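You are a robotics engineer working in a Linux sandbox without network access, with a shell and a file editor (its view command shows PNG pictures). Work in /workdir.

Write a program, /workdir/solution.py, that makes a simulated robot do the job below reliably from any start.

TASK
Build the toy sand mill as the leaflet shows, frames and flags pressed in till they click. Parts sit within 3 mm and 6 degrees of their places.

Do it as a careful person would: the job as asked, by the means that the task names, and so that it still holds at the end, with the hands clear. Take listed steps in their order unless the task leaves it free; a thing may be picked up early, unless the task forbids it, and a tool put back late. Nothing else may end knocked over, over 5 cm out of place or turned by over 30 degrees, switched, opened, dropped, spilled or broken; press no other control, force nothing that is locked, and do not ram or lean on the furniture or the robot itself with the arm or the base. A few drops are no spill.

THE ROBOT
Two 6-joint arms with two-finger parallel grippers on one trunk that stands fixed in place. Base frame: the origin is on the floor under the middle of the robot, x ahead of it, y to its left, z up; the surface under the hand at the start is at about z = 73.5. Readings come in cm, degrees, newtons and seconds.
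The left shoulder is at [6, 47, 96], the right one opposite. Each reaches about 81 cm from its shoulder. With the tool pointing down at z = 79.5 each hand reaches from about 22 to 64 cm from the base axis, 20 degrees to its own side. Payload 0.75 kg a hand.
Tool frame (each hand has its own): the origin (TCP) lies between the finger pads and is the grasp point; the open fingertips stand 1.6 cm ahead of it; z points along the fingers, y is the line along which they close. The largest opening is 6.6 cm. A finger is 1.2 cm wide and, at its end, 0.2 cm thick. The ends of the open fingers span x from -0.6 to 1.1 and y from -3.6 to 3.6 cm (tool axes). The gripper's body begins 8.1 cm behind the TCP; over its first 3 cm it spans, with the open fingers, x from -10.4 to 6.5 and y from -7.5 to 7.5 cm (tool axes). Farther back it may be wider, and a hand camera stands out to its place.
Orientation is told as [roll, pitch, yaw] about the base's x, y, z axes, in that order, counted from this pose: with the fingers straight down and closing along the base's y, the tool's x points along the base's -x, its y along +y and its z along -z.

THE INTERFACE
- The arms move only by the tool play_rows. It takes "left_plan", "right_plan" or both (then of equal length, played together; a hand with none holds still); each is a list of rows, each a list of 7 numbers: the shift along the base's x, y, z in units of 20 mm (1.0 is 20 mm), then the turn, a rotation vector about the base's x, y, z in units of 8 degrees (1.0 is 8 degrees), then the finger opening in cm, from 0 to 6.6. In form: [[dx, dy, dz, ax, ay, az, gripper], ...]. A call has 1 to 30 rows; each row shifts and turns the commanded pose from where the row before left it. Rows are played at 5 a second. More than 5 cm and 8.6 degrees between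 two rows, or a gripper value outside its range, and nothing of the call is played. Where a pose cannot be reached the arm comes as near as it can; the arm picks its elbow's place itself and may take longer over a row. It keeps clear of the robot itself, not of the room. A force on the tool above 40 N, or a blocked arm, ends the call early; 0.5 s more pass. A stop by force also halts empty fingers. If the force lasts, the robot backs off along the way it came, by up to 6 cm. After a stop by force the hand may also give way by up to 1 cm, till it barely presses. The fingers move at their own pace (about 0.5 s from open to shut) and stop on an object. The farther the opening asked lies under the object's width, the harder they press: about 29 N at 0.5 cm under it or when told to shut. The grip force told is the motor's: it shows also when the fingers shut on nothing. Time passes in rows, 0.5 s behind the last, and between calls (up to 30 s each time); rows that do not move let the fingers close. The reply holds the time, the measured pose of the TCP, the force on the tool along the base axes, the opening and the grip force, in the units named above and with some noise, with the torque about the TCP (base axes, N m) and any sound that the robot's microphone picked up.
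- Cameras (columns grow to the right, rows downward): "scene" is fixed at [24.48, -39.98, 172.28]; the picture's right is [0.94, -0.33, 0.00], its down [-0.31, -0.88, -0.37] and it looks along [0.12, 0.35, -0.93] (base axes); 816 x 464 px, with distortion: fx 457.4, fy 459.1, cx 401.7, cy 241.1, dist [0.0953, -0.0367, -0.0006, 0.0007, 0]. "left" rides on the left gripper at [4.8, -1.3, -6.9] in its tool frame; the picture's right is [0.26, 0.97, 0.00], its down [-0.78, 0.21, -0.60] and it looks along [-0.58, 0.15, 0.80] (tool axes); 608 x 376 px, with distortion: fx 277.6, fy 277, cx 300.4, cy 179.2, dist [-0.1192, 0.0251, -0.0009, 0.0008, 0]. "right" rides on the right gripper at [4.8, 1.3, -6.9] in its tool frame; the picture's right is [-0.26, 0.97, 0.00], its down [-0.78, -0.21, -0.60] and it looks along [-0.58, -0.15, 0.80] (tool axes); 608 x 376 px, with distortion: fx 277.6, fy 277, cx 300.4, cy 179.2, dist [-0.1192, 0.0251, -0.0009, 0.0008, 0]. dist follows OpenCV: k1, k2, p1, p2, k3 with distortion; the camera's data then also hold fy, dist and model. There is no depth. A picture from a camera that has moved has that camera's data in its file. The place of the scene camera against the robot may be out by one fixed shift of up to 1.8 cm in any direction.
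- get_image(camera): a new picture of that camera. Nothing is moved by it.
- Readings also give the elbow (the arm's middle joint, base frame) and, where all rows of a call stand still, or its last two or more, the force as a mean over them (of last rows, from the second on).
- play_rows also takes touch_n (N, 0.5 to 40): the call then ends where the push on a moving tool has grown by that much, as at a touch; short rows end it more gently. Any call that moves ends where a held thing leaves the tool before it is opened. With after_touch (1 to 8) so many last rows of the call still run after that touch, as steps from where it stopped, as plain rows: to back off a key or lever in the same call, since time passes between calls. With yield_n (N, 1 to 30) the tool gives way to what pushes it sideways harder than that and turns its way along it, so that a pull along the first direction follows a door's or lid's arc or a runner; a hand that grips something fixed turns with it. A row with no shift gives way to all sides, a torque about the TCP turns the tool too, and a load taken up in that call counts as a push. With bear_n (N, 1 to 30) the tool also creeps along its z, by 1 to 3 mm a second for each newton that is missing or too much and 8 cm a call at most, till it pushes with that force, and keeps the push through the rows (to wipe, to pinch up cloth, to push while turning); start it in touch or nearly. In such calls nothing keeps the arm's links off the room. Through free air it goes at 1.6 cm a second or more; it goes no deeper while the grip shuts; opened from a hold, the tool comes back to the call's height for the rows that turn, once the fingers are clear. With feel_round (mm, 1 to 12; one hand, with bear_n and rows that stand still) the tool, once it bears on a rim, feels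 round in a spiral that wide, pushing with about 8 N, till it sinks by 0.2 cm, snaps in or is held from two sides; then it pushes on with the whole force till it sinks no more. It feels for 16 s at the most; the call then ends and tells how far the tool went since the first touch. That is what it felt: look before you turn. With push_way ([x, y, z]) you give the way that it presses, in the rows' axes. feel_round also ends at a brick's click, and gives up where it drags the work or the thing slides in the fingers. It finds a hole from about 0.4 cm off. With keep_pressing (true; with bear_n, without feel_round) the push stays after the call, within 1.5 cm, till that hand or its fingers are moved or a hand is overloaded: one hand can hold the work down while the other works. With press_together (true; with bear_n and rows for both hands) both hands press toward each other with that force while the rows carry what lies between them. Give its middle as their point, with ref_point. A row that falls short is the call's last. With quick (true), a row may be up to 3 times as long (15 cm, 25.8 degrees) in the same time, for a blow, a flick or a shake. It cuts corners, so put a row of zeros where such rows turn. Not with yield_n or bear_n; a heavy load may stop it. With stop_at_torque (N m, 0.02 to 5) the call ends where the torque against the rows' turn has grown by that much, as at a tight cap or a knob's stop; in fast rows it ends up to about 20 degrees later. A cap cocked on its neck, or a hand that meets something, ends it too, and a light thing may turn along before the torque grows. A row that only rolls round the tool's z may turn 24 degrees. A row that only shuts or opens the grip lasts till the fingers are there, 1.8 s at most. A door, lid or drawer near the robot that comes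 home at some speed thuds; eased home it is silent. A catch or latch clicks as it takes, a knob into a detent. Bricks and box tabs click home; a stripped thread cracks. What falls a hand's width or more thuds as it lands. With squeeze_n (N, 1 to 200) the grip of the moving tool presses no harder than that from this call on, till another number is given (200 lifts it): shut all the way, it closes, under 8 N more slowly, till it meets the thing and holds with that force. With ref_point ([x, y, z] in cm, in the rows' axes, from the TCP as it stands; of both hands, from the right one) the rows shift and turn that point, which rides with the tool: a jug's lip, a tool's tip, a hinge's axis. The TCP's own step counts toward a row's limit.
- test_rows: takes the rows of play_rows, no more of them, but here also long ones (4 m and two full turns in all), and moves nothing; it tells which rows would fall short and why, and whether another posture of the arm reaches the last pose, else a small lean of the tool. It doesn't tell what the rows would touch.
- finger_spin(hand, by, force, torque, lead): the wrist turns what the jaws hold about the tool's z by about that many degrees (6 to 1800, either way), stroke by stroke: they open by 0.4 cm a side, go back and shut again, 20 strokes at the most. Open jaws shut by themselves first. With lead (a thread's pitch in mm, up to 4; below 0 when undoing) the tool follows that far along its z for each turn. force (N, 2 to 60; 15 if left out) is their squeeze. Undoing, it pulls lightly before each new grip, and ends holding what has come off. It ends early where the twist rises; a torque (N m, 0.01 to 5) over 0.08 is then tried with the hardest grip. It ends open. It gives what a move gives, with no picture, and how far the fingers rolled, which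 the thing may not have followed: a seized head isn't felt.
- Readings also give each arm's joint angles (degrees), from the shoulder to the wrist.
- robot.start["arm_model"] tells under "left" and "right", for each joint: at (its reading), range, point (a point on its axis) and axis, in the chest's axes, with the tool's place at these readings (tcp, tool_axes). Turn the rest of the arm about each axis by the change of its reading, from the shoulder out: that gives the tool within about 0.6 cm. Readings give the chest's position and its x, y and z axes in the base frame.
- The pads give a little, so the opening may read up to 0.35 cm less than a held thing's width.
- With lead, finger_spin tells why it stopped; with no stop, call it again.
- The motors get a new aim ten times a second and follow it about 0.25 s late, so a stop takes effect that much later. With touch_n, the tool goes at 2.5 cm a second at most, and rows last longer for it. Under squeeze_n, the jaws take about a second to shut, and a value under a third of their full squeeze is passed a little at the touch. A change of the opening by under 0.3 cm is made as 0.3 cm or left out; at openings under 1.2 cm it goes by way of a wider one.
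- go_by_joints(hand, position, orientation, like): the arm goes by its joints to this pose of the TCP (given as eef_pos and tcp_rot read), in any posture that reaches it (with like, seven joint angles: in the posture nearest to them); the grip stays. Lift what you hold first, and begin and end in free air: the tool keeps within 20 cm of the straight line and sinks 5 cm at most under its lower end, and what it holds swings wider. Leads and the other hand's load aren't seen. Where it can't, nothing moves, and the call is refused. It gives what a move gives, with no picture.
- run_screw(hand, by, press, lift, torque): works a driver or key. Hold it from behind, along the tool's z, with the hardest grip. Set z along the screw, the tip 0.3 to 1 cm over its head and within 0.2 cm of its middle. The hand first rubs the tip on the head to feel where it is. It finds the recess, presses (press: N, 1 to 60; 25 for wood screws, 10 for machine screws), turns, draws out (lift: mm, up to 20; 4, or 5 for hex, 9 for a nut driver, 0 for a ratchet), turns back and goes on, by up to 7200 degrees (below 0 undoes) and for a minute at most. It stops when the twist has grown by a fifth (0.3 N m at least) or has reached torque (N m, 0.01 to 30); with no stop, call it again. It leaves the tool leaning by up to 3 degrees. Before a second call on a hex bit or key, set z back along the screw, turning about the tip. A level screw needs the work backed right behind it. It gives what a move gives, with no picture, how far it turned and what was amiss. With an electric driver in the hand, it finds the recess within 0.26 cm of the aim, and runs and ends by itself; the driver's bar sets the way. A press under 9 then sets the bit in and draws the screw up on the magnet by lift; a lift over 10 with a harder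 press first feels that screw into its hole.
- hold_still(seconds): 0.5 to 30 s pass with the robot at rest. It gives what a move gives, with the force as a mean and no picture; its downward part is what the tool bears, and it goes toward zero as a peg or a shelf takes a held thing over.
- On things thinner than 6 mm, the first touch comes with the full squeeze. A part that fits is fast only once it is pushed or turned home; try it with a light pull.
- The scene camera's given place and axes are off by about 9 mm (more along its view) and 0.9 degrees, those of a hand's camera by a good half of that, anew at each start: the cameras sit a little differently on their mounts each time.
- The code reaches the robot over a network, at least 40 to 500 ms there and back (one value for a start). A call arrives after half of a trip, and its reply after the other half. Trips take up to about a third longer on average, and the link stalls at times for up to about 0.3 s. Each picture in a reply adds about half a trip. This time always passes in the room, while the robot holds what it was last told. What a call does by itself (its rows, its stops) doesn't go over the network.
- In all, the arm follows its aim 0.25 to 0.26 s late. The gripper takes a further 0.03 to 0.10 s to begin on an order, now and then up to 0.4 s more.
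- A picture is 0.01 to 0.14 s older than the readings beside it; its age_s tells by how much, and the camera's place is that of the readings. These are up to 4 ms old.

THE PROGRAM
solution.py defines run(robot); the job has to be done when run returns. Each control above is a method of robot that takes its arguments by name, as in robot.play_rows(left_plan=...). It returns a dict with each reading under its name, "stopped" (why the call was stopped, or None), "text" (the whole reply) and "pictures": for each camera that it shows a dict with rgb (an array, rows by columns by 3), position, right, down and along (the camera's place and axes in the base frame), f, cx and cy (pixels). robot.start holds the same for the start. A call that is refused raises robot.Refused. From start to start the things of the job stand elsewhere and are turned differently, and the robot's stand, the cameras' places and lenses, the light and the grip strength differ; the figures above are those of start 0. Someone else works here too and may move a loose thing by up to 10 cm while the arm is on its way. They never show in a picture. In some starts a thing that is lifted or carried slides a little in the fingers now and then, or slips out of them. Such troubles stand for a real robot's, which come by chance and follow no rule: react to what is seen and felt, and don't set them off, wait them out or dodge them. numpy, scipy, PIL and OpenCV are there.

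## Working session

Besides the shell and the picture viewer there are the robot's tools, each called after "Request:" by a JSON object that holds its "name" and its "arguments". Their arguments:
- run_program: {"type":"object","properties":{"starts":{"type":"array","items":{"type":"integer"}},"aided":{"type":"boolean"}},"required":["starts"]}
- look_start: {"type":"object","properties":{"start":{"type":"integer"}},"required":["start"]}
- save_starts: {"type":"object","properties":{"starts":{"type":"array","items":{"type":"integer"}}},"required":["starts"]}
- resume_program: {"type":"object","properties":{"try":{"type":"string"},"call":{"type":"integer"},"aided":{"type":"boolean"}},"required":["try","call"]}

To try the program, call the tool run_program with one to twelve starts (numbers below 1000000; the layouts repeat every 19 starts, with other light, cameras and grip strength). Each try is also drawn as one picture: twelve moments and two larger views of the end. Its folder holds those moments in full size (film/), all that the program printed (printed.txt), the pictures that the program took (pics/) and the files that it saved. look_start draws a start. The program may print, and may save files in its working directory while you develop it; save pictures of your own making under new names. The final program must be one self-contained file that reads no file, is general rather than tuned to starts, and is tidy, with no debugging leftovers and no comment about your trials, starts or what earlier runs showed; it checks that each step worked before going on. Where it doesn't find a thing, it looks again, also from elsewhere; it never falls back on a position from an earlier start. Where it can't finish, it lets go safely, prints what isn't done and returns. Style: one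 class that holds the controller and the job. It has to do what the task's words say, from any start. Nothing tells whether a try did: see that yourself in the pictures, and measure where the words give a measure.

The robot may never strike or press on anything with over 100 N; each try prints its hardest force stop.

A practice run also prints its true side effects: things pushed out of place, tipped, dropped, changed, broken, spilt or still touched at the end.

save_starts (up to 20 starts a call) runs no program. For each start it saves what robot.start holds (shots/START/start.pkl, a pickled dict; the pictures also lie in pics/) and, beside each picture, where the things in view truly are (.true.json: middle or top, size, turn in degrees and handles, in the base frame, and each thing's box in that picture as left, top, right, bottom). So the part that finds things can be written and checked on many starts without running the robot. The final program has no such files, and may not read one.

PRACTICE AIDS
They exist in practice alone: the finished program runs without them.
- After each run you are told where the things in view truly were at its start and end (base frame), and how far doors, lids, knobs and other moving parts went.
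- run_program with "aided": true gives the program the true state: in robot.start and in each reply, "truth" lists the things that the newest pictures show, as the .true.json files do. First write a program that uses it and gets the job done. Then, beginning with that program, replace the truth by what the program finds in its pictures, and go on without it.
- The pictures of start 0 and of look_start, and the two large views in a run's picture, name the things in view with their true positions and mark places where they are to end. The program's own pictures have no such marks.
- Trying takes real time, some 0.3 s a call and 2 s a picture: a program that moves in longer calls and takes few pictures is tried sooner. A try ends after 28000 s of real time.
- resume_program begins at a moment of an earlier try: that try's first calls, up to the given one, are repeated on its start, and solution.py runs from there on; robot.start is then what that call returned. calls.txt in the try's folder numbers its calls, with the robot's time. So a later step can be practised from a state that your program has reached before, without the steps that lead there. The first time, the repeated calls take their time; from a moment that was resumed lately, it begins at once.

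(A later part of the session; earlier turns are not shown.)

```bash
cd /workdir && cat src/e_vision.py
```

```text
# ------------------------------------------------------------------------------------ vision

# Hue, its tolerance and the least saturation of each plastic, after white balance.
HUES = {"pink": (333, 14, 0.22), "red": (358, 11, 0.40), "orange": (19, 6.5, 0.55), "yellow": (48, 8.5, 0.52),
        "blue": (219, 14, 0.38), "purple": (272, 22, 0.28), "wood": (31, 11, 0.22)}
# The same for glossy faces, which take on some of the colour of what they mirror.
GLEAMS = {"pink": (330, 45, 0.2), "red": (346, 24, 0.3), "orange": (26, 16, 0.62), "yellow": (55, 13, 0.42),
          "purple": (282, 38, 0.2)}
ALIKE = {"pink": ("pink", "red"), "red": ("pink", "red")}
PLASTICS = "pink", "red", "orange", "yellow", "green", "blue", "purple"


def soft(value, width):
    return np.clip(0.5 + value / width, 0, 1)


def white_of(rgb):
    """Colour of the brightest neutral surfaces in a picture."""
    pixels = cv2.blur(rgb, (3, 3))[::2, ::2].reshape(-1, 3).astype(np.float32)
    pixels = pixels[pixels.min(1) > 0.72 * pixels.max(1)]
    pixels = pixels[pixels.max(1) < 253]
    return np.median(pixels[pixels[:, 0] >= np.percentile(pixels[:, 0], 88)], 0)


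def make_view(picture, white, camera_pose):
    """A white-balanced picture with its lens and its pose.  Large black areas are hands, and blocked."""
    image = picture["rgb"].astype(np.float32) / white.astype(np.float32)
    view = SimpleNamespace(
        image=image, hsv=cv2.cvtColor(cv2.GaussianBlur(image, (0, 0), 0.7), cv2.COLOR_RGB2HSV), masks={},
        pose=camera_pose, stiffness=None, size=np.array(image.shape[1::-1]),
        focal=np.array([picture["f"], picture.get("fy", picture["f"])]),
        centre=np.array([picture["cx"], picture["cy"]]), lens=np.array(picture.get("dist", np.zeros(5)), float))
    black = (colour_mask(view, "black") > 0.5) & (view.hsv[..., 1] < 0.45)
    view.blocked = cv2.dilate(cv2.erode(black.astype(np.float32), np.ones((7, 7))), np.ones((9, 9)))
    return view


def finger_pixels(view, tool, width):
    """The pixels that a hand's fingers cover."""
    canvas = np.zeros_like(view.blocked)
    for side in (-1, 1):
        rings = [apply(inv(view.pose) @ tool, finger_ring(back, side, width)) for back in range(8)]
        for corners in map(np.vstack, zip(rings, rings[1:])):
            if corners[:, 2].min() > 1:
                cv2.fillConvexPoly(canvas, cv2.convexHull(np.round(project(view, corners)).astype(np.int32)), 1)
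    return canvas


def add_hands(view, own, tools, widths):
    """Blocks all fingers in a view.  What the own ones hide is known in depth, so only their outline is unsure."""
    pixels = {hand: finger_pixels(view, tools[hand], widths[hand]) for hand in SIDE}
    view.blocked = np.maximum(view.blocked, cv2.dilate(np.maximum(*pixels.values()), np.ones((5, 5))))
    view.unsure = view.blocked * (1 - cv2.erode(pixels[own], np.ones((7, 7))))
    view.screens = [screen_of(finger_mesh(widths[own], (7.6, 5.5, 0)), inv(view.pose) @ tools[own])]
    view.tools = tools


def hue_mask(view, middle, tolerance, least):
    hue, saturation, value = cv2.split(view.hsv)
    return (soft(tolerance - np.abs(wrap(hue - middle)), 3) * soft(saturation - least, 0.12)
            * soft(saturation * value - 0.08, 0.04))


def colour_mask(view, colour, pure=False):
    """How much each pixel looks like this colour, from 0 to 1.  That of white goes with the brightness."""
    if (colour, pure) not in view.masks:
        _, saturation, value = cv2.split(view.hsv)
        if colour == "black":
            mask = soft(0.38 - value, 0.08) * soft(0.10 - saturation * value, 0.03)
        elif colour == "white":
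            mask = soft(0.22 - saturation, 0.1) * np.maximum(value - 0.3, 0) / 0.6
        elif colour == "green":
            red, green, blue = cv2.split(cv2.GaussianBlur(view.image, (0, 0), 0.7) + 0.02)
            mask = (soft(0.76 - (red + blue) / 2 / green, 0.2) * soft(green / red - 0.97, 0.1)
                    * soft(green / blue - 1.15, 0.1))
        else:
            mask = hue_mask(view, *HUES[colour])
            if colour in GLEAMS and not pure:
                mask = np.maximum(mask, hue_mask(view, *GLEAMS[colour]))
        view.masks[colour, pure] = mask.astype(np.float32)
    return view.masks[colour, pure]


def project(view, points):
    """Pixels of points that are given in the camera's own axes."""
    xy = np.clip(points[..., :2] / np.maximum(points[..., 2:], 0.1), -3, 3)
    x, y = xy[..., 0], xy[..., 1]
    k1, k2, p1, p2, k3 = view.lens
    r2 = x * x + y * y
    gain = np.maximum(1 + r2 * (k1 + r2 * (k2 + r2 * k3)), 0.6)
    bent = np.stack([x * gain + 2 * p1 * x * y + p2 * (r2 + 2 * x * x),
                     y * gain + 2 * p2 * x * y + p1 * (r2 + 2 * y * y)], -1)
    return bent * view.focal + view.centre


def pixels_of(view, points):
    return project(view, apply(inv(view.pose), points))


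def sample(image, pixels):
    """Values of an image at an array of pixels that has two or three axes."""
    grid = np.ascontiguousarray(pixels if pixels.ndim == 3 else pixels[None], np.float32)
    if not grid.size:
        return np.zeros(pixels.shape[:-1] + image.shape[2:], np.float32)
    values = cv2.remap(image, grid, None, cv2.INTER_LINEAR, borderMode=cv2.BORDER_REPLICATE)
    return values if pixels.ndim == 3 else values[0]


def in_picture(view, pixels, margin=4):
    return ((pixels > margin) & (pixels < view.size - 1 - margin)).all(-1)


def screen_of(shape, relative):
    """The faces of a mesh that are turned to the camera, made ready for `behind`."""
    front = ((inv(relative)[:3, 3] - shape.anchors) * shape.normals).sum(1) > 0
    corners = apply(relative, shape.triangles[front[shape.owners]])
    sides = np.cross(np.roll(corners, -1, 1), np.roll(corners, -2, 1))
    volume = (sides[:, 0] * corners[:, 0]).sum(1)
    keep = np.abs(volume) > 1e-6
    flat = (corners[..., :2] / np.maximum(corners[..., 2:], 0.1)).reshape(-1, 2)
    return SimpleNamespace(
        front=front, low=flat.min(0, initial=9), high=flat.max(0, initial=-9),
        signs=-np.sign(volume[keep]).astype(np.float32),
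        sides=(sides[keep] / volume[keep, None, None]).transpose(1, 0, 2).astype(np.float32))


def behind(screen, points):
    """Which of these points, in the camera's axes, the screen hides."""
    flat = points[:, :2] / np.maximum(points[:, 2:], 0.1)
    near = np.flatnonzero(((flat > screen.low) & (flat < screen.high)).all(1))
    hidden = np.zeros(len(points), bool)
    a, b, c = screen.sides @ points[near].T.astype(np.float32)
    hidden[near] = screen.signs @ ((a > 0) & (b > 0) & (c > 0) & (a + b + c > 1.003)) > 0.5
    return hidden


def visible_edges(view, parts, spacing=4.0):
    """For each part, points on the edges that the camera sees, in the part's own axes."""
    relatives = [inv(view.pose) @ place_of(part, view) for part in parts]
    screens = [screen_of(part.kind.mesh, relative) for part, relative in zip(parts, relatives)]
    cores = [screen_of(part.kind.core, relative) for part, relative in zip(parts, relatives) if part.kind.core]
    found = []
    for part, relative, screen in zip(parts, relatives, screens):
        shape = part.kind.mesh
        first, second = screen.front[shape.first], screen.front[shape.second]
        edges = np.flatnonzero((first != second) & shape.convex | first & second & shape.sharp)
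        start = np.where(first[edges, None], shape.start[edges], shape.end[edges])
        run = np.where(first[edges, None], shape.end[edges], shape.start[edges]) - start
        ends = project(view, apply(relative, np.array([start, start + run])))
        length = np.minimum(norm(ends[1] - ends[0], axis=1), 600) + 1e-9
        total = np.cumsum(length)
        marks = np.arange(spacing / 2, length.sum() - 1e-6, spacing)
        index = np.searchsorted(total, marks)
        points = start[index] + run[index] * (1 - (total[index] - marks) / length[index])[:, None]
        along, rim = unit(run[index]), (first != second)[edges][index]
        seen = apply(relative, points)
        pixels = project(view, seen)
        keep = np.flatnonzero((seen[:, 2] > 2) & in_picture(view, pixels) & (sample(view.unsure, pixels) < 0.5))
        for other in screens + cores + view.screens:
            keep = keep[~behind(other, seen[keep])]
        points, along, rim, seen = points[keep], along[keep], rim[keep], seen[keep]
        beside = 30 * (seen + unit(np.cross(seen, along @ relative[:3, :3].T)) * seen[:, 2:] * 2.5 / view.focal[0])
        outline = rim.copy()
        for other, cover in zip(parts, screens):
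            if other.kind.colour in ALIKE.get(part.kind.colour, (part.kind.colour,)):
                outline[outline] = ~behind(cover, beside[outline])
        if part.kind.core:
            outline[outline] = ~behind(screen_of(part.kind.core, relative), beside[outline])
        found.append(SimpleNamespace(part=part, points=points, along=along, rim=rim, outline=outline))
    return found


def edge_pixels(view, part, points, along):
    """Pixels of edge points and the edges' outward normals in the picture."""
    relative = inv(view.pose) @ place_of(part, view)
    pixels = project(view, apply(relative, points))
    tangent = unit(project(view, apply(relative, points + 0.01 * along)) - pixels)
    return pixels, np.c_[-tangent[:, 1], tangent[:, 0]]


def best_peak(response, steps, reach):
    """Place and height of each row's best local maximum, nearer ones preferred."""
    left, middle, right = response[:, :-2], response[:, 1:-1], response[:, 2:]
    steps = steps[1:-1]
    merit = np.where((middle >= left) & (middle > right), middle, 0) * np.exp(-0.7 * (steps / reach) ** 2)
    rows, best = np.arange(len(merit)), merit.argmax(1)
    a, b, c = left[rows, best], middle[rows, best], right[rows, best]
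    fraction = np.clip(0.5 * (a - c) / np.minimum(a - 2 * b + c, -1e-9), -0.5, 0.5)
    return steps[best] + fraction * (steps[1] - steps[0]), np.where(merit[rows, best] > 0, b, 0)


def colour_steps(view, colour, pixels, normals, reach):
    """Distance along each normal to where the part's colour ends, with a weight."""
    steps = np.arange(-reach - 3.0, reach + 4.0)
    line = pixels[:, None] + normals[:, None] * steps[:, None]
    mask = sample(colour_mask(view, colour), line)
    beyond = np.maximum(mask, sample(view.unsure, line))
    response = 0.6 * (mask[:, 1:-3] - beyond[:, 3:-1]) + 0.4 * (mask[:, :-4] - beyond[:, 4:])
    distance, height = best_peak(response, steps[2:-2], reach)
    return distance, soft(height - 0.4, 0.4)


def sharp_steps(view, colour, pixels, normals, rim, reach):
    """Distance along each normal to the nearest clear edge on the part's colour, with a weight."""
    steps = np.arange(-reach - 1.0, reach + 1.1, 0.5)
    line = pixels[:, None] + normals[:, None] * steps[:, None]
    tangents = np.c_[normals[:, 1], -normals[:, 0]][:, None]
    colours = sum(sample(view.image, line + k * tangents) for k in (-1.2, 0, 1.2)) / 3
    colours = cv2.GaussianBlur(colours, (5, 1), 0.9, borderType=cv2.BORDER_REPLICATE)
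    distance, height = best_peak(norm(colours[:, 2:] - colours[:, :-2], axis=2), steps[1:-1], reach)
    mask = colour_mask(view, colour)
    inner, outer = (pixels + normals * (distance[:, None] + k) for k in (-2.0, 2.0))
    belongs = np.maximum(sample(mask, inner), sample(mask, outer) * ~rim)
    return distance, soft(belongs - 0.35, 0.4) * soft(height - 0.055, 0.07) * np.where(rim, 1.0, 0.6)


def loosen(each, shift, rotation, prior=None):
    """Frees a view or a part for the next fit, with these spreads, each one number or three."""
    each.prior = each.pose if prior is None else prior
    each.stiffness = np.diag(1 / np.r_[np.broadcast_to(shift, 3), np.broadcast_to(rotation, 3)] ** 2)


def measure(view, edges, reach):
    """Where the picture shows the edges of one part, as pixels with normals and weights."""
    part = edges.part
    coarse = reach > 4
    pick = edges.outline if coarse and part.kind.colour != "white" else np.ones(len(edges.points), bool)
    points = edges.points[pick]
    if not len(points):
        return None
    pixels, normals = edge_pixels(view, part, points, edges.along[pick])
    if coarse and part.kind.colour != "white":
        distance, weight = colour_steps(view, part.kind.colour, pixels, normals, reach)
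    else:
        distance, weight = sharp_steps(view, part.kind.colour, pixels, normals, edges.rim[pick], reach)
    return SimpleNamespace(view=view, part=part, points=points, normals=normals, weight=weight, error=distance,
                           outline=edges.outline[pick], target=pixels + normals * distance[:, None])


def adjust(free, matches, scale):
    """One robust Gauss-Newton step for the free poses.  Returns their information matrix."""
    slot = {id(each): slice(6 * k, 6 * k + 6) for k, each in enumerate(free)}
    matrix, vector = np.zeros((6 * len(free), 6 * len(free))), np.zeros(6 * len(free))
    for each in free:
        matrix[slot[id(each)], slot[id(each)]] = each.stiffness
        vector[slot[id(each)]] = each.stiffness @ offset(each.pose, each.prior)
    for match in matches:
        view, part = match.view, match.part
        world = apply(place_of(part, view), match.points)
        pixels = pixels_of(view, world[None] + np.vstack([0 * Z, 0.01 * np.eye(3)])[:, None])
        slope = ((pixels[1:] - pixels[0]) * match.normals).sum(2).T / 0.01
        match.error = ((match.target - pixels[0]) * match.normals).sum(1)
        weight = match.weight / (1 + (match.error / scale) ** 2) ** 2 / scale ** 2
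        blocks = []
        for each, outer, sign in ((part, carrier_of(part, view), 1), (part.base, pose(), 1), (view, pose(), -1)):
            if id(each) in slot:
                lever = np.radians(np.cross(world - (outer @ each.pose)[:3, 3], slope))
                blocks.append((slot[id(each)], sign * np.c_[slope @ outer[:3, :3], lever @ outer[:3, :3]]))
        for rows, a in blocks:
            vector[rows] += a.T @ (weight * match.error)
            for columns, b in blocks:
                matrix[rows, columns] += a.T @ (weight[:, None] * b)
    step = np.linalg.solve(matrix, vector)
    for each in free:
        each.pose = moved(each.pose, *step[slot[id(each)]].reshape(2, 3))
    return matrix


def fit(views, parts, reaches=(12, 7, 4, 2.5, 2), spacing=4.0):
    """Moves the loosened views and parts till the meshes' edges lie on those in the pictures.

    Leaves in each view and part `support`, the count of its outline points that were found, `score`,
    their share, and `detail`, a like measure for the inner edges.  The loosened ones also get
    `spread`, the covariance of their pose.
    """
    free = [each for each in (*views, *parts) if each.stiffness is not None]
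    for reach in reaches:
        matches = [measure(view, edges, reach) for view in views for edges in visible_edges(view, parts, spacing)]
        matches = [match for match in matches if match]
        for factor in (1.0, 0.7, 0.55):
            matrix = adjust(free, matches, reach * factor)
    spread = np.linalg.inv(matrix)
    for k, each in enumerate(free):
        each.spread, each.stiffness = spread[6 * k:6 * k + 6, 6 * k:6 * k + 6], None
    for each in (*views, *parts):
        own = [match for match in matches if match.view is each or match.part is each]
        found = np.concatenate([[]] + [(m.weight > 0.3) & (np.abs(m.error) < 1.2) for m in own])
        outline = np.concatenate([[]] + [m.outline for m in own])
        each.support = found @ outline
        each.score, each.detail = np.array([each.support, (found - 0.3) @ (1 - outline)]) / max(outline.sum(), 8)


def best_shift(view, edge_sets, reach):
    """The shift in pixels that lays the outlines best on their colours."""
    steps = np.arange(-reach, reach + 1, 2.0)
    shifts = np.stack(np.meshgrid(steps, steps), -1).reshape(-1, 1, 2)
    merit = np.zeros(len(shifts))
    for edges in edge_sets:
        pick = edges.outline
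        pixels, normals = edge_pixels(view, edges.part, edges.points[pick], edges.along[pick])
        mask = colour_mask(view, edges.part.kind.colour)
        merit += (sample(mask, shifts + pixels - 3 * normals) - sample(mask, shifts + pixels + 3 * normals)).sum(1)
    return shifts[((merit + 1) * (1 - 0.15 * (norm(shifts[:, 0], axis=1) / max(reach, 1)) ** 2)).argmax(), 0]
```

```bash
cd /workdir && cat src/f_search.py src/cc_hand.py
```

```text
# ------------------------------------------------------------------------------------ search
# Parts are looked for in a plan of the table: columns go along x, rows along y.

CELL, PLAN_LEVEL, PLAN_CORNER, PLAN_SIZE = 0.2, TABLE + 1.2, np.array([10.0, -70.0]), (360, 680)
TABLE_TOP = np.array([[18.0, -64.0], [69.0, 58.0]])     # Where a part can lie within the arms' reach.


def cells_of(view, points):
    """Where in the plan the camera sees these points."""
    rays = points - view.pose[:3, 3]
    flat = view.pose[:2, 3] + rays[:, :2] * (PLAN_LEVEL - view.pose[2, 3]) / np.minimum(rays[:, 2:], -1)
    return (flat - PLAN_CORNER) / CELL


def silhouette(view, shape, place, flatten, canvas):
    """Draws a mesh filled on the canvas; `flatten` takes its points there."""
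    corners = np.round(16 * flatten(apply(place, shape.corners))).astype(np.int32)
    for face in np.flatnonzero(((apply(inv(place), view.pose[:3, 3]) - shape.anchors) * shape.normals).sum(1) > 0):
        cv2.fillPoly(canvas, [corners[shape.cuts[face]:shape.cuts[face + 1]]], 1, shift=4)
    return canvas


def cover(view, parts):
    """The pixels that these parts take."""
    canvas = np.zeros_like(view.blocked)
    for part in parts:
        if apply(inv(view.pose), middle_of(part))[2] > 3:
            silhouette(view, part.kind.mesh, place_of(part, view), lambda points: pixels_of(view, points), canvas)
    return canvas


def evidence(view, colour, others, level, pure=False):
    """The pixels that show a colour to this level, and those in which nothing else is in the way."""
    in_the_way = [other for other in others if other.kind.colour not in ("wood", "blue")]
    hidden = np.maximum(view.blocked, cv2.dilate(cover(view, in_the_way), np.ones((5, 5))))
    if colour in ("wood", "blue"):
        hidden = np.max([hidden] + [colour_mask(view, plastic, True) for plastic in PLASTICS], 0)
    mask = soft(colour_mask(view, colour, pure) - level, 0.1)
    alike = cover(view, [other for other in others if other.kind.colour in ALIKE.get(colour, (colour,))])
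    mask *= 1 - np.maximum(view.blocked, cv2.dilate(alike, np.ones((5, 5))))
    return mask, np.maximum(1 - hidden, mask)


def overlap(view, part, others):
    """How well a part's silhouette agrees with its colour in a view, and the share of it that is in sight."""
    shape, level = cover(view, [part]), 0.5
    if part.kind.colour == "white" and shape.any():
        level = max(0.8 * float(np.percentile(colour_mask(view, "white")[shape > 0], 60)), level)
    mask, free = evidence(view, part.kind.colour, others, level)
    both, around = (shape * mask).sum(), (cv2.dilate(shape, np.ones((11, 11))) * mask).sum()
    inside = in_picture(view, pixels_of(view, apply(place_of(part, view), part.kind.cloud[::5])), 0).mean()
    return both / ((shape * free).sum() + around - both + 1), inside * (shape * free).sum() / (shape.sum() + 1)


def resting_poses(its_kind, step):
    """Ways in which a part may lie on the table at x = y = 0, each with the number of its rest."""
    for number, rest in enumerate(its_kind.rests):
        level = norm(rest) % 180 == 0
        yaws = range(0, 180 if level and its_kind.flips else 360, 360 if level and its_kind.axis is Z else step)
        for yaw in range(-24, 25, 6) if its_kind.colour == "wood" else yaws:
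            rotation = turn(yaw * Z) @ turn(rest)
            yield number, pose((TABLE - (its_kind.mesh.corners @ rotation[2]).min()) * Z, rotation)


def patches(view, its_kind, others, region):
    """Patches of a kind's colour, each as the plan of the colour, the plan of what is in sight, and its cell.

    White is common in the room, so it is tried at many levels, and only patches with a hole count.
    """
    grid = np.stack(np.meshgrid(*(np.arange(2, size, 5) for size in PLAN_SIZE)), -1) * CELL + PLAN_CORNER
    pixels = pixels_of(view, np.dstack([grid, np.full(grid.shape[:2], PLAN_LEVEL)]))
    pixels = cv2.resize(pixels.astype(np.float32), PLAN_SIZE)
    size = np.prod(np.sort(its_kind.mesh.high - its_kind.mesh.low)[1:]) / CELL ** 2
    white = its_kind.colour == "white"
    least, most = (0.4 * size, 1.8 * size) if white else (0.08 * size, 4 * size)
    for level in np.arange(0.6, 1.4, 0.13).tolist() if white else (0.5,):
        mask, free = (cv2.remap(image, pixels, None, cv2.INTER_LINEAR)
                      for image in evidence(view, its_kind.colour, others, level, True))
        _, labels, stats, middles = cv2.connectedComponentsWithStats((mask > 0.5).astype(np.uint8))
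        areas = stats[:, cv2.CC_STAT_AREA]
        for label in np.flatnonzero((least < areas) & (areas < most)):
            spot = np.r_[middles[label] * CELL + PLAN_CORNER, PLAN_LEVEL]
            if (spot[:2] < region[0]).any() or (spot[:2] > region[1]).any() or angle(view.pose[:3, 3] - spot, Z) > 50:
                continue
            if white:
                contours = cv2.findContours((labels == label).astype(np.uint8), cv2.RETR_LIST, cv2.CHAIN_APPROX_SIMPLE)[0]
                if not any(1 < cv2.contourArea(contour) * CELL ** 2 < 7 for contour in contours):
                    continue
            yield mask, free, middles[label].round()


def guesses(view, its_kind, others, region):
    """Poses at which a part of this kind would explain a patch of its colour."""
    shape, half = its_kind.mesh, 22
    cells = max(0.68 * norm(shape.high - shape.low) / CELL / half, 1)     # Of the plan, to one of the template.
    for mask, free, cell in patches(view, its_kind, others, region):
        spot = np.r_[cell * CELL + PLAN_CORNER, PLAN_LEVEL]
        window = np.c_[cells * np.eye(2), cell - 1.5 * half * cells]
        colour, sight = (cv2.warpAffine(image, window, (3 * half + 1,) * 2, flags=cv2.WARP_INVERSE_MAP | cv2.INTER_LINEAR)
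                         for image in (mask, free))
        for rest, place in resting_poses(its_kind, 12):
            centre, ray = apply(place, shape.middle), view.pose[:3, 3] - spot
            place = moved(place, spot + ray * (centre[2] + 0.7 - spot[2]) / ray[2] - centre)
            form = silhouette(view, shape, place, lambda points: 3 * ((cells_of(view, points) - cell) / cells + half) + 1,
                              np.zeros((6 * half + 3,) * 2, np.float32))
            form = cv2.resize(form, (2 * half + 1,) * 2, interpolation=cv2.INTER_AREA)
            both, seen, around = (cv2.matchTemplate(image, template, cv2.TM_CCORR) for image, template in (
                (colour, form), (sight, form), (colour, cv2.dilate(form, np.ones((7, 7))))))
            _, merit, _, where = cv2.minMaxLoc(both / (0.8 * seen + 0.2 * form.sum() + around - both))
            place = moved(place, np.r_[(np.array(where) - half / 2) * cells * CELL, 0])
            yield SimpleNamespace(merit=merit, pose=place, rest=rest, view=view)


def refine(part, views, others, reaches=(10, 6, 4, 3, 2)):
    """Fits a part that lies still to several views, as the last of them has it, and rates the fit."""
    views = [copy(view) for view in views]
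    for view in views[:-1]:
        loosen(view, 0.12, 0.35)
    loosen(part, 1.0, 10)
    fit(views, [part], reaches, 2.5 if part.kind.grips else 5.0)
    agreement, in_sight = np.array([overlap(view, part, others) for view in views]).T
    part.merit = part.score * (agreement @ in_sight) / max(in_sight.sum(), 0.8)
    part.last_score = views[-1].score


def fit_held(part, view):
    """Finds how a part sits in the fingers.  It can slide, roll, and swing about the line along which they close."""
    pads, finds = pose(0.7 * FINGERTIP * Z), []
    swings = [pads @ pose(rotation=turn(by * Y)) @ inv(pads) @ part.pose for by in (0, -18, 18, -36, 36)]
    for start in swings + spins_of(part.kind, part.pose):
        find = thing(part.kind, start, part.base)
        loosen(find, (0.4, 0.15, 0.4), 8)
        fit([view], [find], (24, 16, 10, 6, 4, 3, 2))
        find.merit = (0.3 + find.score) * overlap(view, find, [])[0] - norm(offset(start, part.pose)[3:]) / 1000
        finds.append(find)
        if find.score > 0.7 and find.merit > 0.6:
            break
    part.pose = max(finds, key=lambda each: each.merit).pose


def shift_to_fit(view, parts, point, reach):
    """The shift across a view, up to about `reach` cm at a point, that lays these parts best on their colours."""
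    scale = apply(inv(view.pose), point)[2] / view.focal
    return view.pose[:3, :2] @ (scale * best_shift(view, visible_edges(view, parts), 2 * (reach / abs(scale[0]) // 2)))


def fit_site(views, base, group, part):
    """Fits a base, its group and a part near it.  The last view is trusted; the pose of one before it is not."""
    point, free, finds = middle_of(part), (*views, *group, part), []
    for view in views[:-1]:
        view.pose = moved(view.pose, -shift_to_fit(view, group, point, 2.2))
    starts, shift = [each.pose for each in free], shift_to_fit(views[-1], group, point, 1.4)
    for by in (0 * Z, shift) if norm(shift) > 0.25 else (0 * Z,):
        for each, start in zip(free, starts):
            each.pose = moved(start, by * any(each is other for other in (*views[:-1], base)))
        for view in views[:-1]:
            loosen(view, 0.4, 0.7)
        for each in group:
            if each.seat is not None:
                loosen(each, (0.08, 0.08, 0.04), 0.7, nearest_twin(each.kind, each.seat, each.pose))
        loosen(base, (0.5, 0.5, 0.35), (0.6, 0.6, 4), pose((*base.pose[:2, 3], TABLE), turn(heading(base.pose[:, 0]) * Z)))
        loosen(part, 0.3, 5)
        fit(views, group + [part], (12, 7, 4, 3, 2, 1.5), 3.0)
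        merit = sum(view.support * (1 + 0.7 * view.detail / max(view.score, 0.1)) for view in views)
        finds.append((merit, [(each.pose, each.score) for each in free]))
    for each, result in zip(free, max(finds, key=lambda find: find[0])[1]):
        each.pose, each.score = result


def search(views, its_kind, others, region=TABLE_TOP):
    """The best find of a part of this kind in these views, or None."""
    tried, finds = [], []
    options = [guess for view in views for guess in guesses(view, its_kind, others, region)]
    options.sort(key=lambda guess: -guess.merit)
    for guess in options:
        if guess.merit < max(0.35, options[0].merit - 0.25):
            break
        rivals = [misfit(its_kind, guess.pose, other.pose) for other in tried if other.rest == guess.rest]
        if len(rivals) > 2 or any(shift < 1.5 and rotation < 20 for shift, rotation in rivals):
            continue
        tried.append(guess)
        part = thing(its_kind, guess.pose)
        refine(part, [guess.view], others, (24, 16) * (its_kind.colour in ("wood", "blue")) + (10, 6, 4, 3, 2))
        sights = sorted(((overlap(view, part, others)[1], k) for k, view in enumerate(views) if view is not guess.view))
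        more = [views[k] for in_sight, k in sights[-3:] if in_sight > 0.5]
        if more:
            refine(part, more + [guess.view], others)
        finds.append((part, more + [guess.view]))
    return best_spin(*max(finds, key=lambda find: likelihood(find[0])), others) if finds else None


def best_spin(find, views, others):
    """A find, or a better one that is turned about its z."""
    spun = [thing(find.kind, place) for place in spins_of(find.kind, find.pose) if find.merit < 0.7]
    for each in spun:
        refine(each, views, others)
    return max([find] + [each for each in spun if each.merit > 1.1 * find.merit], key=lambda each: each.merit)


def likelihood(find):
    """For choosing between finds: inner edges count, and so do lying low and standing upright."""
    bottom = apply(find.pose, find.kind.mesh.corners)[:, 2].min() - TABLE
    afloat = np.clip(max(bottom - 2.0, -0.4 - bottom), 0, 1.5)
    return find.merit * (1 + 0.7 * find.detail / max(find.score, 0.3)) * (1 + 0.1 * (find.pose[2, 2] > 0.9) - 0.2 * afloat)


def convincing(find):
    return find is not None and find.merit > 0.33 and find.detail > 0


# ------------------------------------------------------------------------------------- hands

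FINGERTIP, WIDEST = 1.6, 6.6


def finger_ring(back, side, width):
    """Cross-section of a finger, this far back from its tip."""
    low, high = max(-0.17 - 0.353 * back, -2.1), min(0.83 + 0.196 * back, 2.0)
    inner, thickness = width / 2 + min(0.095 * back, 0.5), min(0.15 + 0.35 * back, 2.8)
    return rectangle((high - low) / 2, thickness / 2, FINGERTIP - back, (low + high) / 2, side * (inner + thickness / 2))


@lru_cache(maxsize=None)
def fingertips(width):
    return np.vstack([finger_ring(0, side, width) for side in (-1, 1)])


@lru_cache(maxsize=None)
def finger_mesh(width, backs):
    return mesh([face for side in (-1, 1) for face in loft([finger_ring(back, side, width) for back in backs])])


@lru_cache(maxsize=None)
def hand_balls(hand, width):
    """Balls that fill the hand, in the tool's axes: rows of x, y, z, radius and the room it needs."""
    balls = [(5.4, 1.45 * SIDE[hand], -7.7, 1.5), (-4, 0, -13, 1.6), (0, 0, -13, 3.3), (0, 0, -17, 3.3)]
    balls += [(x, y, -9.3, 1.3) for x in (-1.8, 0, 1.8) for y in np.linspace(-6.3, 6.3, 7)]
    balls += [(x, y, z, 1.6) for x, z in ((-9.2, -11.8), (-7, -13)) for y in (-1, 1)]
    for side in (-1, 1):
        for back in (0.08, 0.35, 0.7, 1.1, 1.6, 2.2, 2.9, 3.7, 4.7, 5.9, 7.2, 8.5):
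            ring = finger_ring(back, side, width)
            low, high, middle = ring.min(0), ring.max(0), ring.mean(0)
            radius = (high[1] - low[1]) / 2
            balls += [(x, *middle[1:], radius) for x in np.linspace(low[0] + radius, high[0] - radius, 3)]
    balls = np.array(balls)
    return np.c_[balls, 0.2 + 0.05 * (FINGERTIP - balls[:, 2])]


def arm_balls(hand, q, width, load=None):
    """The same in the base frame, with the forearm and with points of a held part."""
    tool, joints, _ = chain(hand, q)
    balls = hand_balls(hand, round(width, 1))
    if load is not None:
        balls = np.vstack([balls, np.c_[load, np.full((len(load), 2), 0.2)]])
    forearm = np.c_[np.linspace(joints[3], joints[2], 6), np.full(6, 3.5), np.full(6, 1.2)]
    return np.vstack([np.c_[apply(tool, balls[:, :3]), balls[:, 3:]], forearm])


def gap_between(a, b):
    return (cdist(a[:, :3], b[:, :3]) - a[:, 3:4] - b[:, 3]).min()
```

```bash
cd /workdir && cat src/d_parts.py && cat devwrap.py && cat tmp/vf.py && cat build.sh t_full.py
```

```text
# ------------------------------------------------------------------------------------- parts

Z_TO_X = np.array([[0.0, 0, 1], [1, 0, 0], [0, 1, 0]])
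SPAN = 4.2      # Distance of the frames and of the flags from the middle of the mill.
PEG = 1.76      # Distance of a frame's pegs from its middle.
TABLE = 73.5
BOARD, BOARD_HALF = 0.9, (14, 11.5)     # The two boards on which the parts are laid out.
# Holes on the boards in which parts can stand.
FRAME_STANDS = [(9, y, 2.1) for y in (-8.7, -2.9, 2.9, 8.7)]
FLAG_STANDS = (10, -SPAN, 2.1), (10, SPAN, 2.1)
FUNNEL_STAND = -8.5, -7, 2.3


def clutter(balls):
    """How deep a hand is in the far corners and the back of the table, where the tubs and the leaflet stand."""
    x, y, z, radius = balls[balls[:, 3] > 1, :4].T
    tubs = np.min([x - 52.5, np.abs(y + 3) - 38, TABLE + 9 - z], 0)
    leaflet = np.minimum(x - 60 - 0.6 * (z - TABLE), TABLE + 28 - z)
    return (np.maximum(tubs, leaflet) + radius).max()


def box(half_x, half_y, low, high, x=0.0, y=0.0, holes=()):
    return block(rectangle(half_x, half_y, low, x, y), rectangle(half_x, half_y, high, x, y), blind=holes)


def slot_hole(half_x, half_y, top, bottom, x=0.0, y=0.0):
    return [rectangle(half_x, half_y, z, x, y) for z in (top, bottom)]


def round_hole(radius, top, bottom, x=0.0, y=0.0, count=14):
    return [circle(radius, z, x, count) + y * Y for z in (top, bottom)]


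def basin_faces():
    profile = (0.5, 0), (0.1, 0.25), (0, 1.3), (0.22, 1.3), (0.42, 0.65), (0.57, 0.46), (0.82, 0.4)
    faces = loft([rounded(8.5 - inset, 6 - inset, 2 - inset, z) for inset, z in profile])
    for x in (-SPAN, SPAN):
        faces += box(1.1, 2.59, 0.4, 1.6, x, holes=[slot_hole(0.53, 1.04, 1.6, 0.55, x)])
    return faces + lathe([(2.19, 0.4), (2.19, 0.9), (2.1, 0.9), (2.1, 0.401)])


def frame_faces(height, slot):
    half = [(2.2, 0), (2.2, height), (0.78, height), (0.38, height - 0.6), (0.38, slot)]
    faces = placed(plate(np.array(half + [(-y, z) for y, z in half[::-1]]), 0.395), Z_TO_X)
    for y in (-PEG, PEG):
        faces += loft([rectangle(size, size, height + z, 0, y) for size, z in ((0.35, 0), (0.35, 0.7), (0.22, 0.9))])
    return faces + loft([rectangle(size, size + 0.5, z) for size, z in ((0.26, -0.9), (0.39, -0.73), (0.39, 0))])


def deck_faces(sockets):
    holes = [slot_hole(0.53, 0.53, 1.2, 0, x, y) for x in (-SPAN, SPAN) for y in (-PEG, PEG)]
    return block(rectangle(5.6, 2.6, 0), rectangle(5.6, 2.6, 1.2), holes + [round_hole(1.05, 1.2, 0, count=20)], sockets)


def wheel_faces(radius):
    faces = lathe([(0.3, -4.9), (0.3, -3.6), (0.65, -3.6), (0.65, 3.6), (0.3, 3.6), (0.3, 4.9)], 14)
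    for z in (-1.3, 1.15):
        faces += lathe([(radius, z), (radius, z + 0.15)])
    return placed(faces, Z_TO_X)


def funnel_faces():
    return lathe([(0.76, -1.1), (0.85, -0.9), (0.85, 0), (1.4, 0), (1.4, 0.4), (0.87, 0.4), (2.9, 2.7), (2.9, 4.0),
                  (2.65, 4.0), (2.65, 2.8), (0.62, 0.5)])


def sieve_faces():
    faces = lathe([(2.37, -0.8), (2.5, 0), (2.9, 0), (2.9, 0.3), (2.18, 0.3), (2.15, -0.7)])
    return faces + lathe([(0.6, -0.7), (0.6, 1.82), (0.52, 1.9)], 16)


def flag_faces():
    faces = lathe([(0.22, -0.9), (0.3, -0.75), (0.3, 0), (0.63, 0), (0.63, 0.4), (0.3, 0.4), (0.3, 7.6)], 14)
    return faces + placed(plate(np.array([(0.3, 5.45), (2.62, 6.4), (0.3, 7.35)]), 0.05), turn(90 * X))


def frame_board_faces():
    faces = box(*BOARD_HALF, 0, BOARD)
    for x, y, z in FRAME_STANDS:
        faces += box(2.5, 1.2, BOARD, z, x, y, [slot_hole(1.04, 0.53, z, 1.05, x, y)])
    return faces


def wheel_board_faces():
    x, y, z = FUNNEL_STAND
    faces = box(*BOARD_HALF, 0, BOARD) + box(2, 2, BOARD, z, x, y, [round_hole(1.05, z, 1, x, y)])
    faces += box(1.2, 6.5, BOARD, 2.1, 10, 0, [round_hole(0.44, z, 1, x, y) for x, y, z in FLAG_STANDS])
    for x, top in ((-9.5, 5.1), (0, 4.4)):
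        for y in (4.8 - SPAN, 4.8 + SPAN):
            faces += box(1.2, 0.4, BOARD, top, x, y)
    return faces


def grip(point, yaw, tilt, depth, width, cost=0.0):
    """A way to hold a part: the pads close on `point`, which lies `depth` behind the fingertips.

    With no yaw they close along the part's y, and a tilt lowers the hand's camera.
    """
    tool = pose(point, attitude(yaw, tilt)) @ pose((-0.3, 0, depth - FINGERTIP))
    return SimpleNamespace(tool=tool, width=width, cost=cost + min((tilt / 35) ** 2, 3))


def kind(name, colour, faces, grips=(), entry=0.9, foot=-0.9, axis=None, flips=True, rests=(), core=None, clicks=False):
    """What there is to know of one kind of part.

    entry: how far it sinks into its place.  foot: height of what enters first.
    axis: about which it is round.  flips: whether half a turn about its z leaves it the same.
    rests: rotation vectors of the ways it can lie other than upright.  core: a mesh that hides.
    """
    spins = [np.eye(3)] if axis is None else [turn(axis * spin) for spin in range(0, 360, 15)]
    twins = spins + [spin @ turn(180 * Z) for spin in spins if flips and axis is not Z]
    return SimpleNamespace(
        name=name, colour=colour, mesh=mesh(faces), cloud=cloud_of(faces), core=core and mesh(core), grips=grips,
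        entry=entry, foot=foot * Z, axis=axis, flips=flips, twins=[pose(rotation=twin) for twin in twins],
        rests=[0 * Z, *rests], clicks=clicks)


def frame_kind(colour, height, slot):
    grips = [grip((height - 1.3) * Z, 0, tilt, 1.0, 4.4) for tilt in range(-45, 46, 5)]
    grips += [grip((height - 2.0) * Z, 0, tilt, 0.1, 4.4) for tilt in (-60, -50, 50, 60)]
    return kind(colour + " frame", colour, frame_faces(height, slot), grips, rests=[90 * Y, 90 * X], clicks=True)


def deck_kind(colour, sockets):
    grips = [grip((x, 0, 0.75), 0, tilt, 0.45, 5.2, abs(x)) for tilt in range(-40, 41, 5) for x in (0, -1.5, 1.5)]
    return kind(colour + " deck", colour, deck_faces(sockets), grips, foot=0, rests=[180 * X, 90 * X])


def wheel_kind(colour, radius, entry):
    grips = [grip((radius / 2 + 0.5) * Z, 90, 0, radius / 2 - 0.55, 2.6)]
    core = placed(lathe([(radius - 0.1, -1.15), (radius - 0.1, 1.15)]), Z_TO_X)
    return kind(colour + " wheel", colour, wheel_faces(radius), grips, entry, 0, X, rests=[12 * radius * Y], core=core)


def flag_grips():
    """Grips on the pole: from all round for a flag that stands, and steeper ones for a flag that lies."""
    across = [side + roll for side in (90, 270) for roll in range(-30, 31, 15)]
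    ways = [*product((2.2, 3.4), range(0, 360, 15), (35, 45, 55)), *product((1.6, 4.2), across, range(45, 121, 15))]
    return [grip(height * Z, yaw, sign * tilt, 0.25, 0.6, height / 3) for height, yaw, tilt in ways for sign in (-1, 1)]


TILTS = range(-40, 41, 10)
KINDS = {each.name: each for each in (
    kind("frame board", "wood", frame_board_faces(), flips=False),
    kind("wheel board", "wood", wheel_board_faces(), flips=False),
    kind("basin", "blue", basin_faces(), entry=1.0, foot=0, grips=[
        grip((SPAN, 0, 1.2), yaw, tilt, 0.45, width, width / 10)
        for yaw, width in ((0, 5.2), (180, 5.2), (90, 2.2), (-90, 2.2)) for tilt in TILTS]),
    kind("cup", "pink", lathe([(1.78, 0), (2.1, 1.8), (1.86, 1.8), (1.62, 0.32)]), entry=0.5, foot=0, axis=Z,
         rests=[180 * X, 80 * X], grips=[grip(1.6 * Z, 0, tilt, 0.7, 4.2) for tilt in TILTS]),
    frame_kind("red", 8.0, 3.9),
    frame_kind("orange", 5.8, 2.6),
    deck_kind("green", [slot_hole(0.53, 1.04, 1.2, 0.2, x) for x in (-SPAN, SPAN)]),
    deck_kind("white", [round_hole(0.44, 1.2, 0.2, x) for x in (-SPAN, SPAN)]),
    wheel_kind("yellow", 3.0, 5.0),
    wheel_kind("purple", 2.3, 4.2),
    kind("funnel", "red", funnel_faces(), entry=1.1, foot=-1.1, axis=Z, rests=[60 * X, 90 * X, 180 * X],
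         grips=[grip(3.35 * Z, 0, tilt, 0.7, 5.8) for tilt in range(-100, 101, 10)]),
    kind("sieve", "yellow", sieve_faces(), entry=0.8, foot=-0.8, axis=Z, rests=[145 * X],
         grips=[grip(1.3 * Z, 0, tilt, 0.6, 1.2) for tilt in TILTS]),
    kind("flag", "green", flag_faces(), flag_grips(), flips=False, rests=[92 * X, -92 * X], clicks=True),
)}

# The leaflet's steps: each part, its height over the basin's bottom, and what it sits on.
# The basin's label is at its -y, and the pennants point to its +x.
LEAFLET = (("cup", 0.4, "basin"), ("red frame", 1.6, "basin"), ("yellow wheel", 5.8, "red frame"),
           ("green deck", 9.6, "red frame"), ("orange frame", 10.8, "green deck"), ("purple wheel", 13.7, "orange frame"),
           ("white deck", 16.6, "orange frame"), ("flag", 17.8, "white deck"), ("funnel", 17.8, "white deck"),
           ("sieve", 21.8, "funnel"))


def levelled(its_kind, place):
    """The pose of a round part, spun so that one of its cross axes is level."""
    if its_kind.axis is None:
        return place
    axis = place[:3, :3] @ its_kind.axis
    level = unit(np.cross(Z, axis) if abs(axis[2]) < 0.99 else np.cross(axis, X))
    columns = (np.cross(level, axis), level, axis) if its_kind.axis is Z else (axis, level, np.cross(axis, level))
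    return pose(place[:3, 3], np.array(columns).T)


def spins_of(its_kind, place):
    """Poses to try for a part that looks much the same when it is turned about its z."""
    return [place @ pose(rotation=turn(by * Z)) for by in (range(30, 360, 30) if its_kind.name == "flag" else ())]


def nearest_twin(its_kind, place, wanted):
    """Of the poses that look the same as this one, that which is turned most like the wanted one."""
    twin = max((place @ twin for twin in its_kind.twins), key=lambda each: np.trace(each[:3, :3].T @ wanted[:3, :3]))
    if its_kind.axis is None:
        return twin
    return pose(place[:3, 3], turn(swing(wanted[:3, :3] @ its_kind.axis, twin[:3, :3] @ its_kind.axis)) @ wanted[:3, :3])


def misfit(its_kind, place, wanted):
    """How far, in cm and degrees, the middle of a part is from where it is wanted."""
    twin, middle = nearest_twin(its_kind, place, wanted), pose(its_kind.mesh.middle)
    return norm(offset(twin @ middle, wanted @ middle).reshape(2, 3), axis=1)


def thing(its_kind, its_pose, base=None):
    """A part or a board.  If it rides on a base, the basin or a hand, its pose is in the base's axes."""
    return SimpleNamespace(kind=its_kind, pose=its_pose, base=base, seat=None, lost=False, stiffness=None, hand=None)


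def carrier_of(part, view=None):
    """Pose of what the part rides on, now or at the time of a view."""
    if part.base is None:
        return np.eye(4)
    return view.tools[part.base.hand] if view and part.base.hand else part.base.pose


def place_of(part, view=None):
    return carrier_of(part, view) @ part.pose


def middle_of(part):
    return apply(place_of(part), part.kind.mesh.middle)


def foot_of(part):
    return apply(part.pose, part.kind.foot)


def off_board(board, points):
    """How far each point lies outside a board's edge."""
    return (np.abs(apply(inv(board.pose), points)[:, :2]) - BOARD_HALF).max(1)


def attach(part, base):
    place = place_of(part)
    part.base = base
    part.pose = inv(carrier_of(part)) @ place



class Rec:
    "records every call; pictures stay in pics/"
    def __init__(s,robot):
        s.r=robot; s.start=robot.start; s.Refused=robot.Refused; s.n=0; s.pics=0; s.f=open('rec.pkl','wb'); s.truth={}
        pickle.dump(('start',{},robot.start),s.f)
    def __getattr__(s,name):
        def call(**kw):
            o=getattr(s.r,name)(**kw); s.n+=1
            if name=='get_image': s.pics+=1; s.seen=o.get('truth',[])
            pickle.dump((name,kw,dict(o,pictures={c:{k:v for k,v in p.items() if k!='rgb'} for c,p in (o.get('pictures') or {}).items()})),s.f); s.f.flush()
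            return o
        return call

import traceback,io
class KP(pickle.Pickler):
    def persistent_id(s,o):
        if isinstance(o,NS) and KINDS.get(getattr(o,'name',None)) is o: return o.name
class KU(pickle.Unpickler):
    def persistent_load(s,n): return KINDS[n]
LOG=None
def log(*a): print(*a,file=LOG or sys.stdout,flush=True)
def ps(p): return '%s %s'%(p[:3,3].round(2),turn_of(p).round(1))
def ts(t): return '%s yaw%.0f tilt%.0f roll%.0f'%(t[:3,3].round(1),wrap(heading(t[:,1])-90),np.degrees(np.arctan2(-t[2,0],-t[2,2])),np.degrees(np.arcsin(t[2,1])))
_fit=fit; DEV=NS(b=None,f=None,n=0,quiet=0)
def fit(views,parts,*a):
    b=DEV.b; keep=b and not DEV.quiet and all(hasattr(v,'pic') for v in views)
    if keep:
        lite=[NS(**{k:x for k,x in vars(v).items() if k not in('image','hsv','masks','blocked','unsure','screens')}) for v in views]
        KP(DEV.f).dump((b.robot.n,lite,parts,a)); DEV.f.flush(); before=[x.pose for x in (parts[-1],parts[0],views[0])]
    _fit(views,parts,*a)
    if keep:
        p=parts[-1]; log('  fit#%d'%DEV.n,p.kind.name,'held' if p.base and p.base.hand else '','s%.2f n%d'%(p.score,p.support),offset(before[0],p.pose),*(('| base s%.2f'%parts[0].score,offset(before[1],parts[0].pose)) if len(parts)>1 else ()),'| views',np.array([v.score for v in views])); DEV.n+=1
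_search=search
def search(*a):
    DEV.quiet+=1
    try: p=_search(*a)
    finally: DEV.quiet-=1
    if DEV.b and len(a[0])>1: log('  search',a[1].name,p and ('m%.2f d%.2f'%(p.merit,p.detail),middle_of(p),round(angle(p.pose[:3,2],Z))))
    return p
STD=('stops so far','time','left_','right_','chest','left joints','right joints')
class Dev(MillBuilder):
    def __init__(s,robot):
        global LOG
        LOG=open('log.txt','w'); super().__init__(Rec(robot)); DEV.b=s; DEV.f=open('fits.pkl','wb'); s.k=0; s.notes=[]
    def at(s): return '[%d t%.0f cpu%.0f]'%(s.robot.n,s.reply['time'],time.process_time())
    def look(s,arm,picture=None):
        v=super().look(arm,picture)
        if picture is None: v.pic=s.robot.pics-1; v.widths={h:a.width for h,a in s.arms.items()}; v.first=v.pose
        return v
    def take_in(s,r):
        super().take_in(r); x=[l for l in r['text'].split('\n') if not l.startswith(STD)]
        if x and s.robot.n: log('  !!',s.at(),x)
    def save(s,tag):
        f=open('state_%s.pkl'%tag,'wb'); KP(f).dump({k:v for k,v in vars(s).items() if k!='robot'}); f.close()
    def plan(s,part,goal):
        s.save('plan%d'%s.robot.n); o=super().plan(part,goal)
        log(' plan',s.at(),part.kind.name,middle_of(part),o[0].hand,ts(o[2]),'w',o[1].width,'direct' if o[3] is goal else 'via '+ps(o[3].pose)); return o
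    def play(s,arm,c):
        super().play(arm,c)
        if getattr(s,'trace',None): log('     at',apply(arm.pose,s.trace[1])-apply(*s.trace))
    def lower(s,arm,part,home):
        s.trace=(home,apply(part.pose,part.kind.foot))
        try: o=super().lower(arm,part,home)
        finally: s.trace=None
        log('  lower',s.at(),o,offset(arm.pose,home)[3:])
        if not o: s.notes.append('%d:miss'%s.k)
        return o
    def press(s,*a):
        o=super().press(*a)
        if not o: s.notes.append('%d:noclick'%s.k)
        return o
    def sits(s,*a):
        o=super().sits(*a)
        if not o: s.report('redo')
        return o
    def report(s,x):
        log('MISHAP',s.at(),x); s.notes.append('%d:%s'%(s.k,x))
    def travel(s,arm,tool):
        super().travel(arm,tool); e=offset(arm.pose,tool); log('  travel',s.at(),arm.hand[0],ts(tool),'q',arm.q.round(),'err %.1f %.1f'%(norm(e[:3]),norm(e[3:])))
    def route(s,arm,tool):
        o=super().route(arm,tool)
        if not o[1]: log('   route not clear',arm.hand[0],ts(tool))
        return o
    def nudge(s,arm,*a):
        e=super().nudge(arm,*a); getattr(s,'trace',None) or log('    nudge',e); return e
    def push(s,arm,q,point,force,*a):
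        super().push(arm,q,point,force,*a); log('   push',s.at(),force,offset(forward(arm.hand,q),arm.pose),s.reply[arm.hand+'_wrist_force'],'w',arm.width)
    def place(s,arm,part,site):
        try: return super().place(arm,part,site)
        finally: log(' placed',s.at(),part.kind.name,misfit(part.kind,place_of(part),s.site_pose(site)),ps(part.pose),s.true(part.kind.name))
    def true(s,name):
        T=getattr(s.robot,'seen',[]); B=[t for t in T if 'basin' in t['name']]; P=[t for t in T if NAMES.get(t['name'])==name]
        if not B: return 'ABS '+' '.join('%s y%.0f t%d'%(t['centre'],t['yaw'],t['tilt']) for t in P)
        b=pose(np.array(B[0]['centre'])-.8*Z,turn(Z*B[0]['yaw']))
        return 'TRUE '+' '.join('%s y%.0f t%d'%(apply(inv(b),t['centre']),wrap(t['yaw']-B[0]['yaw']),t['tilt']) for t in P)+' basin %s %s'%(B[0]['centre'],B[0]['yaw'])
    def do_step(s,*a):
        s.save('step%d'%s.k); log('STEP',s.k,a[0].name,s.at())
        try: super().do_step(*a)
        except RuntimeError as e:
            if a[0].name not in ('flag','cup','yellow wheel','purple wheel'): raise
            s.report('GIVEN UP'); s.free_hands()
            for t in [t for t in s.things if t.kind is a[0] and t.seat is None][:1]: s.things=[x for x in s.things if x is not t]
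        s.k+=1
    def set_basin(s):
        s.save('basin'); log('BASIN',s.at(),[a.bias for a in s.arms.values()]); super().set_basin()
import sys; sys.path.insert(0,'/workdir')
from dev import *
exec(open('/workdir/devwrap.py').read())
class Refused(Exception): pass
import __main__; __main__.Refused=Refused
class Run:
    def __init__(s,run):
        s.d=glob.glob(f'/workdir/runs/{run}')[0]; s.R=load(s.d); s.G=[r for r in s.R if r[0]=='get_image']; s.off=[]; s.f=open(s.d+'/fits.pkl','rb')
        try:
            while True: o=s.f.tell(); KU(s.f).load(); s.off.append(o)
        except Exception: pass
    def view(s,l):
        v=make_view(pic(s.G[l.pic]),l.arm.white,l.first)
        add_hands(v,l.arm.hand,dict(l.tools,**{l.arm.hand:l.first@inv(l.arm.mount)}),l.widths)
        vars(v).update(vars(l)); return v
    def fit(s,k):
        s.f.seek(s.off[k]); n,L,parts,a=KU(s.f).load(); return [s.view(l) for l in L],parts,a
    def state(s,tag):
        b=MillBuilder.__new__(MillBuilder); vars(b).update(KU(open(f'{s.d}/state_{tag}.pkl','rb')).load()); return b
if __name__=='__main__':
    ims=[]; size=int(os.environ.get('S',400)); cols=int(os.environ.get('C',4))
    for a in sys.argv[1:]:
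        if '_' in a: r=Run(a); continue
        V,P,A=r.fit(int(a.strip('br')))
        if 'b' not in a: fit(V,P,*A); print(a,P[-1].kind.name,'%.2f'%P[-1].score,ps(place_of(P[-1],V[-1])))
        for v in V: ims.append(draw(v,P,size,None if os.environ.get('ALL') else [P[-1]],a+v.arm.hand[0],int(os.environ.get('PAD',15)),raw='r' in a))
    sheet(ims,min(cols,len(ims)))
#!/bin/bash
# build.sh [tail]: concatenates the sources; with a tail, a development version
cd /workdir; cat $(ls src/*.py | LC_ALL=C sort) > solution.py
if [ -n "$1" ]; then cat devtools.py devwrap.py $1 >> solution.py; fi
python -c "import ast;ast.parse(open('solution.py').read())" && wc -l solution.py

def run(robot):
    cv2.setNumThreads(1); b=Dev(robot)
    try: b.build()
    except Exception: log(traceback.format_exc()); print('FAILED at step',b.k,traceback.format_exc().split('\n')[-2])
    log('END',b.at()); print(b.at(),'; '.join(b.notes)[:600])
```

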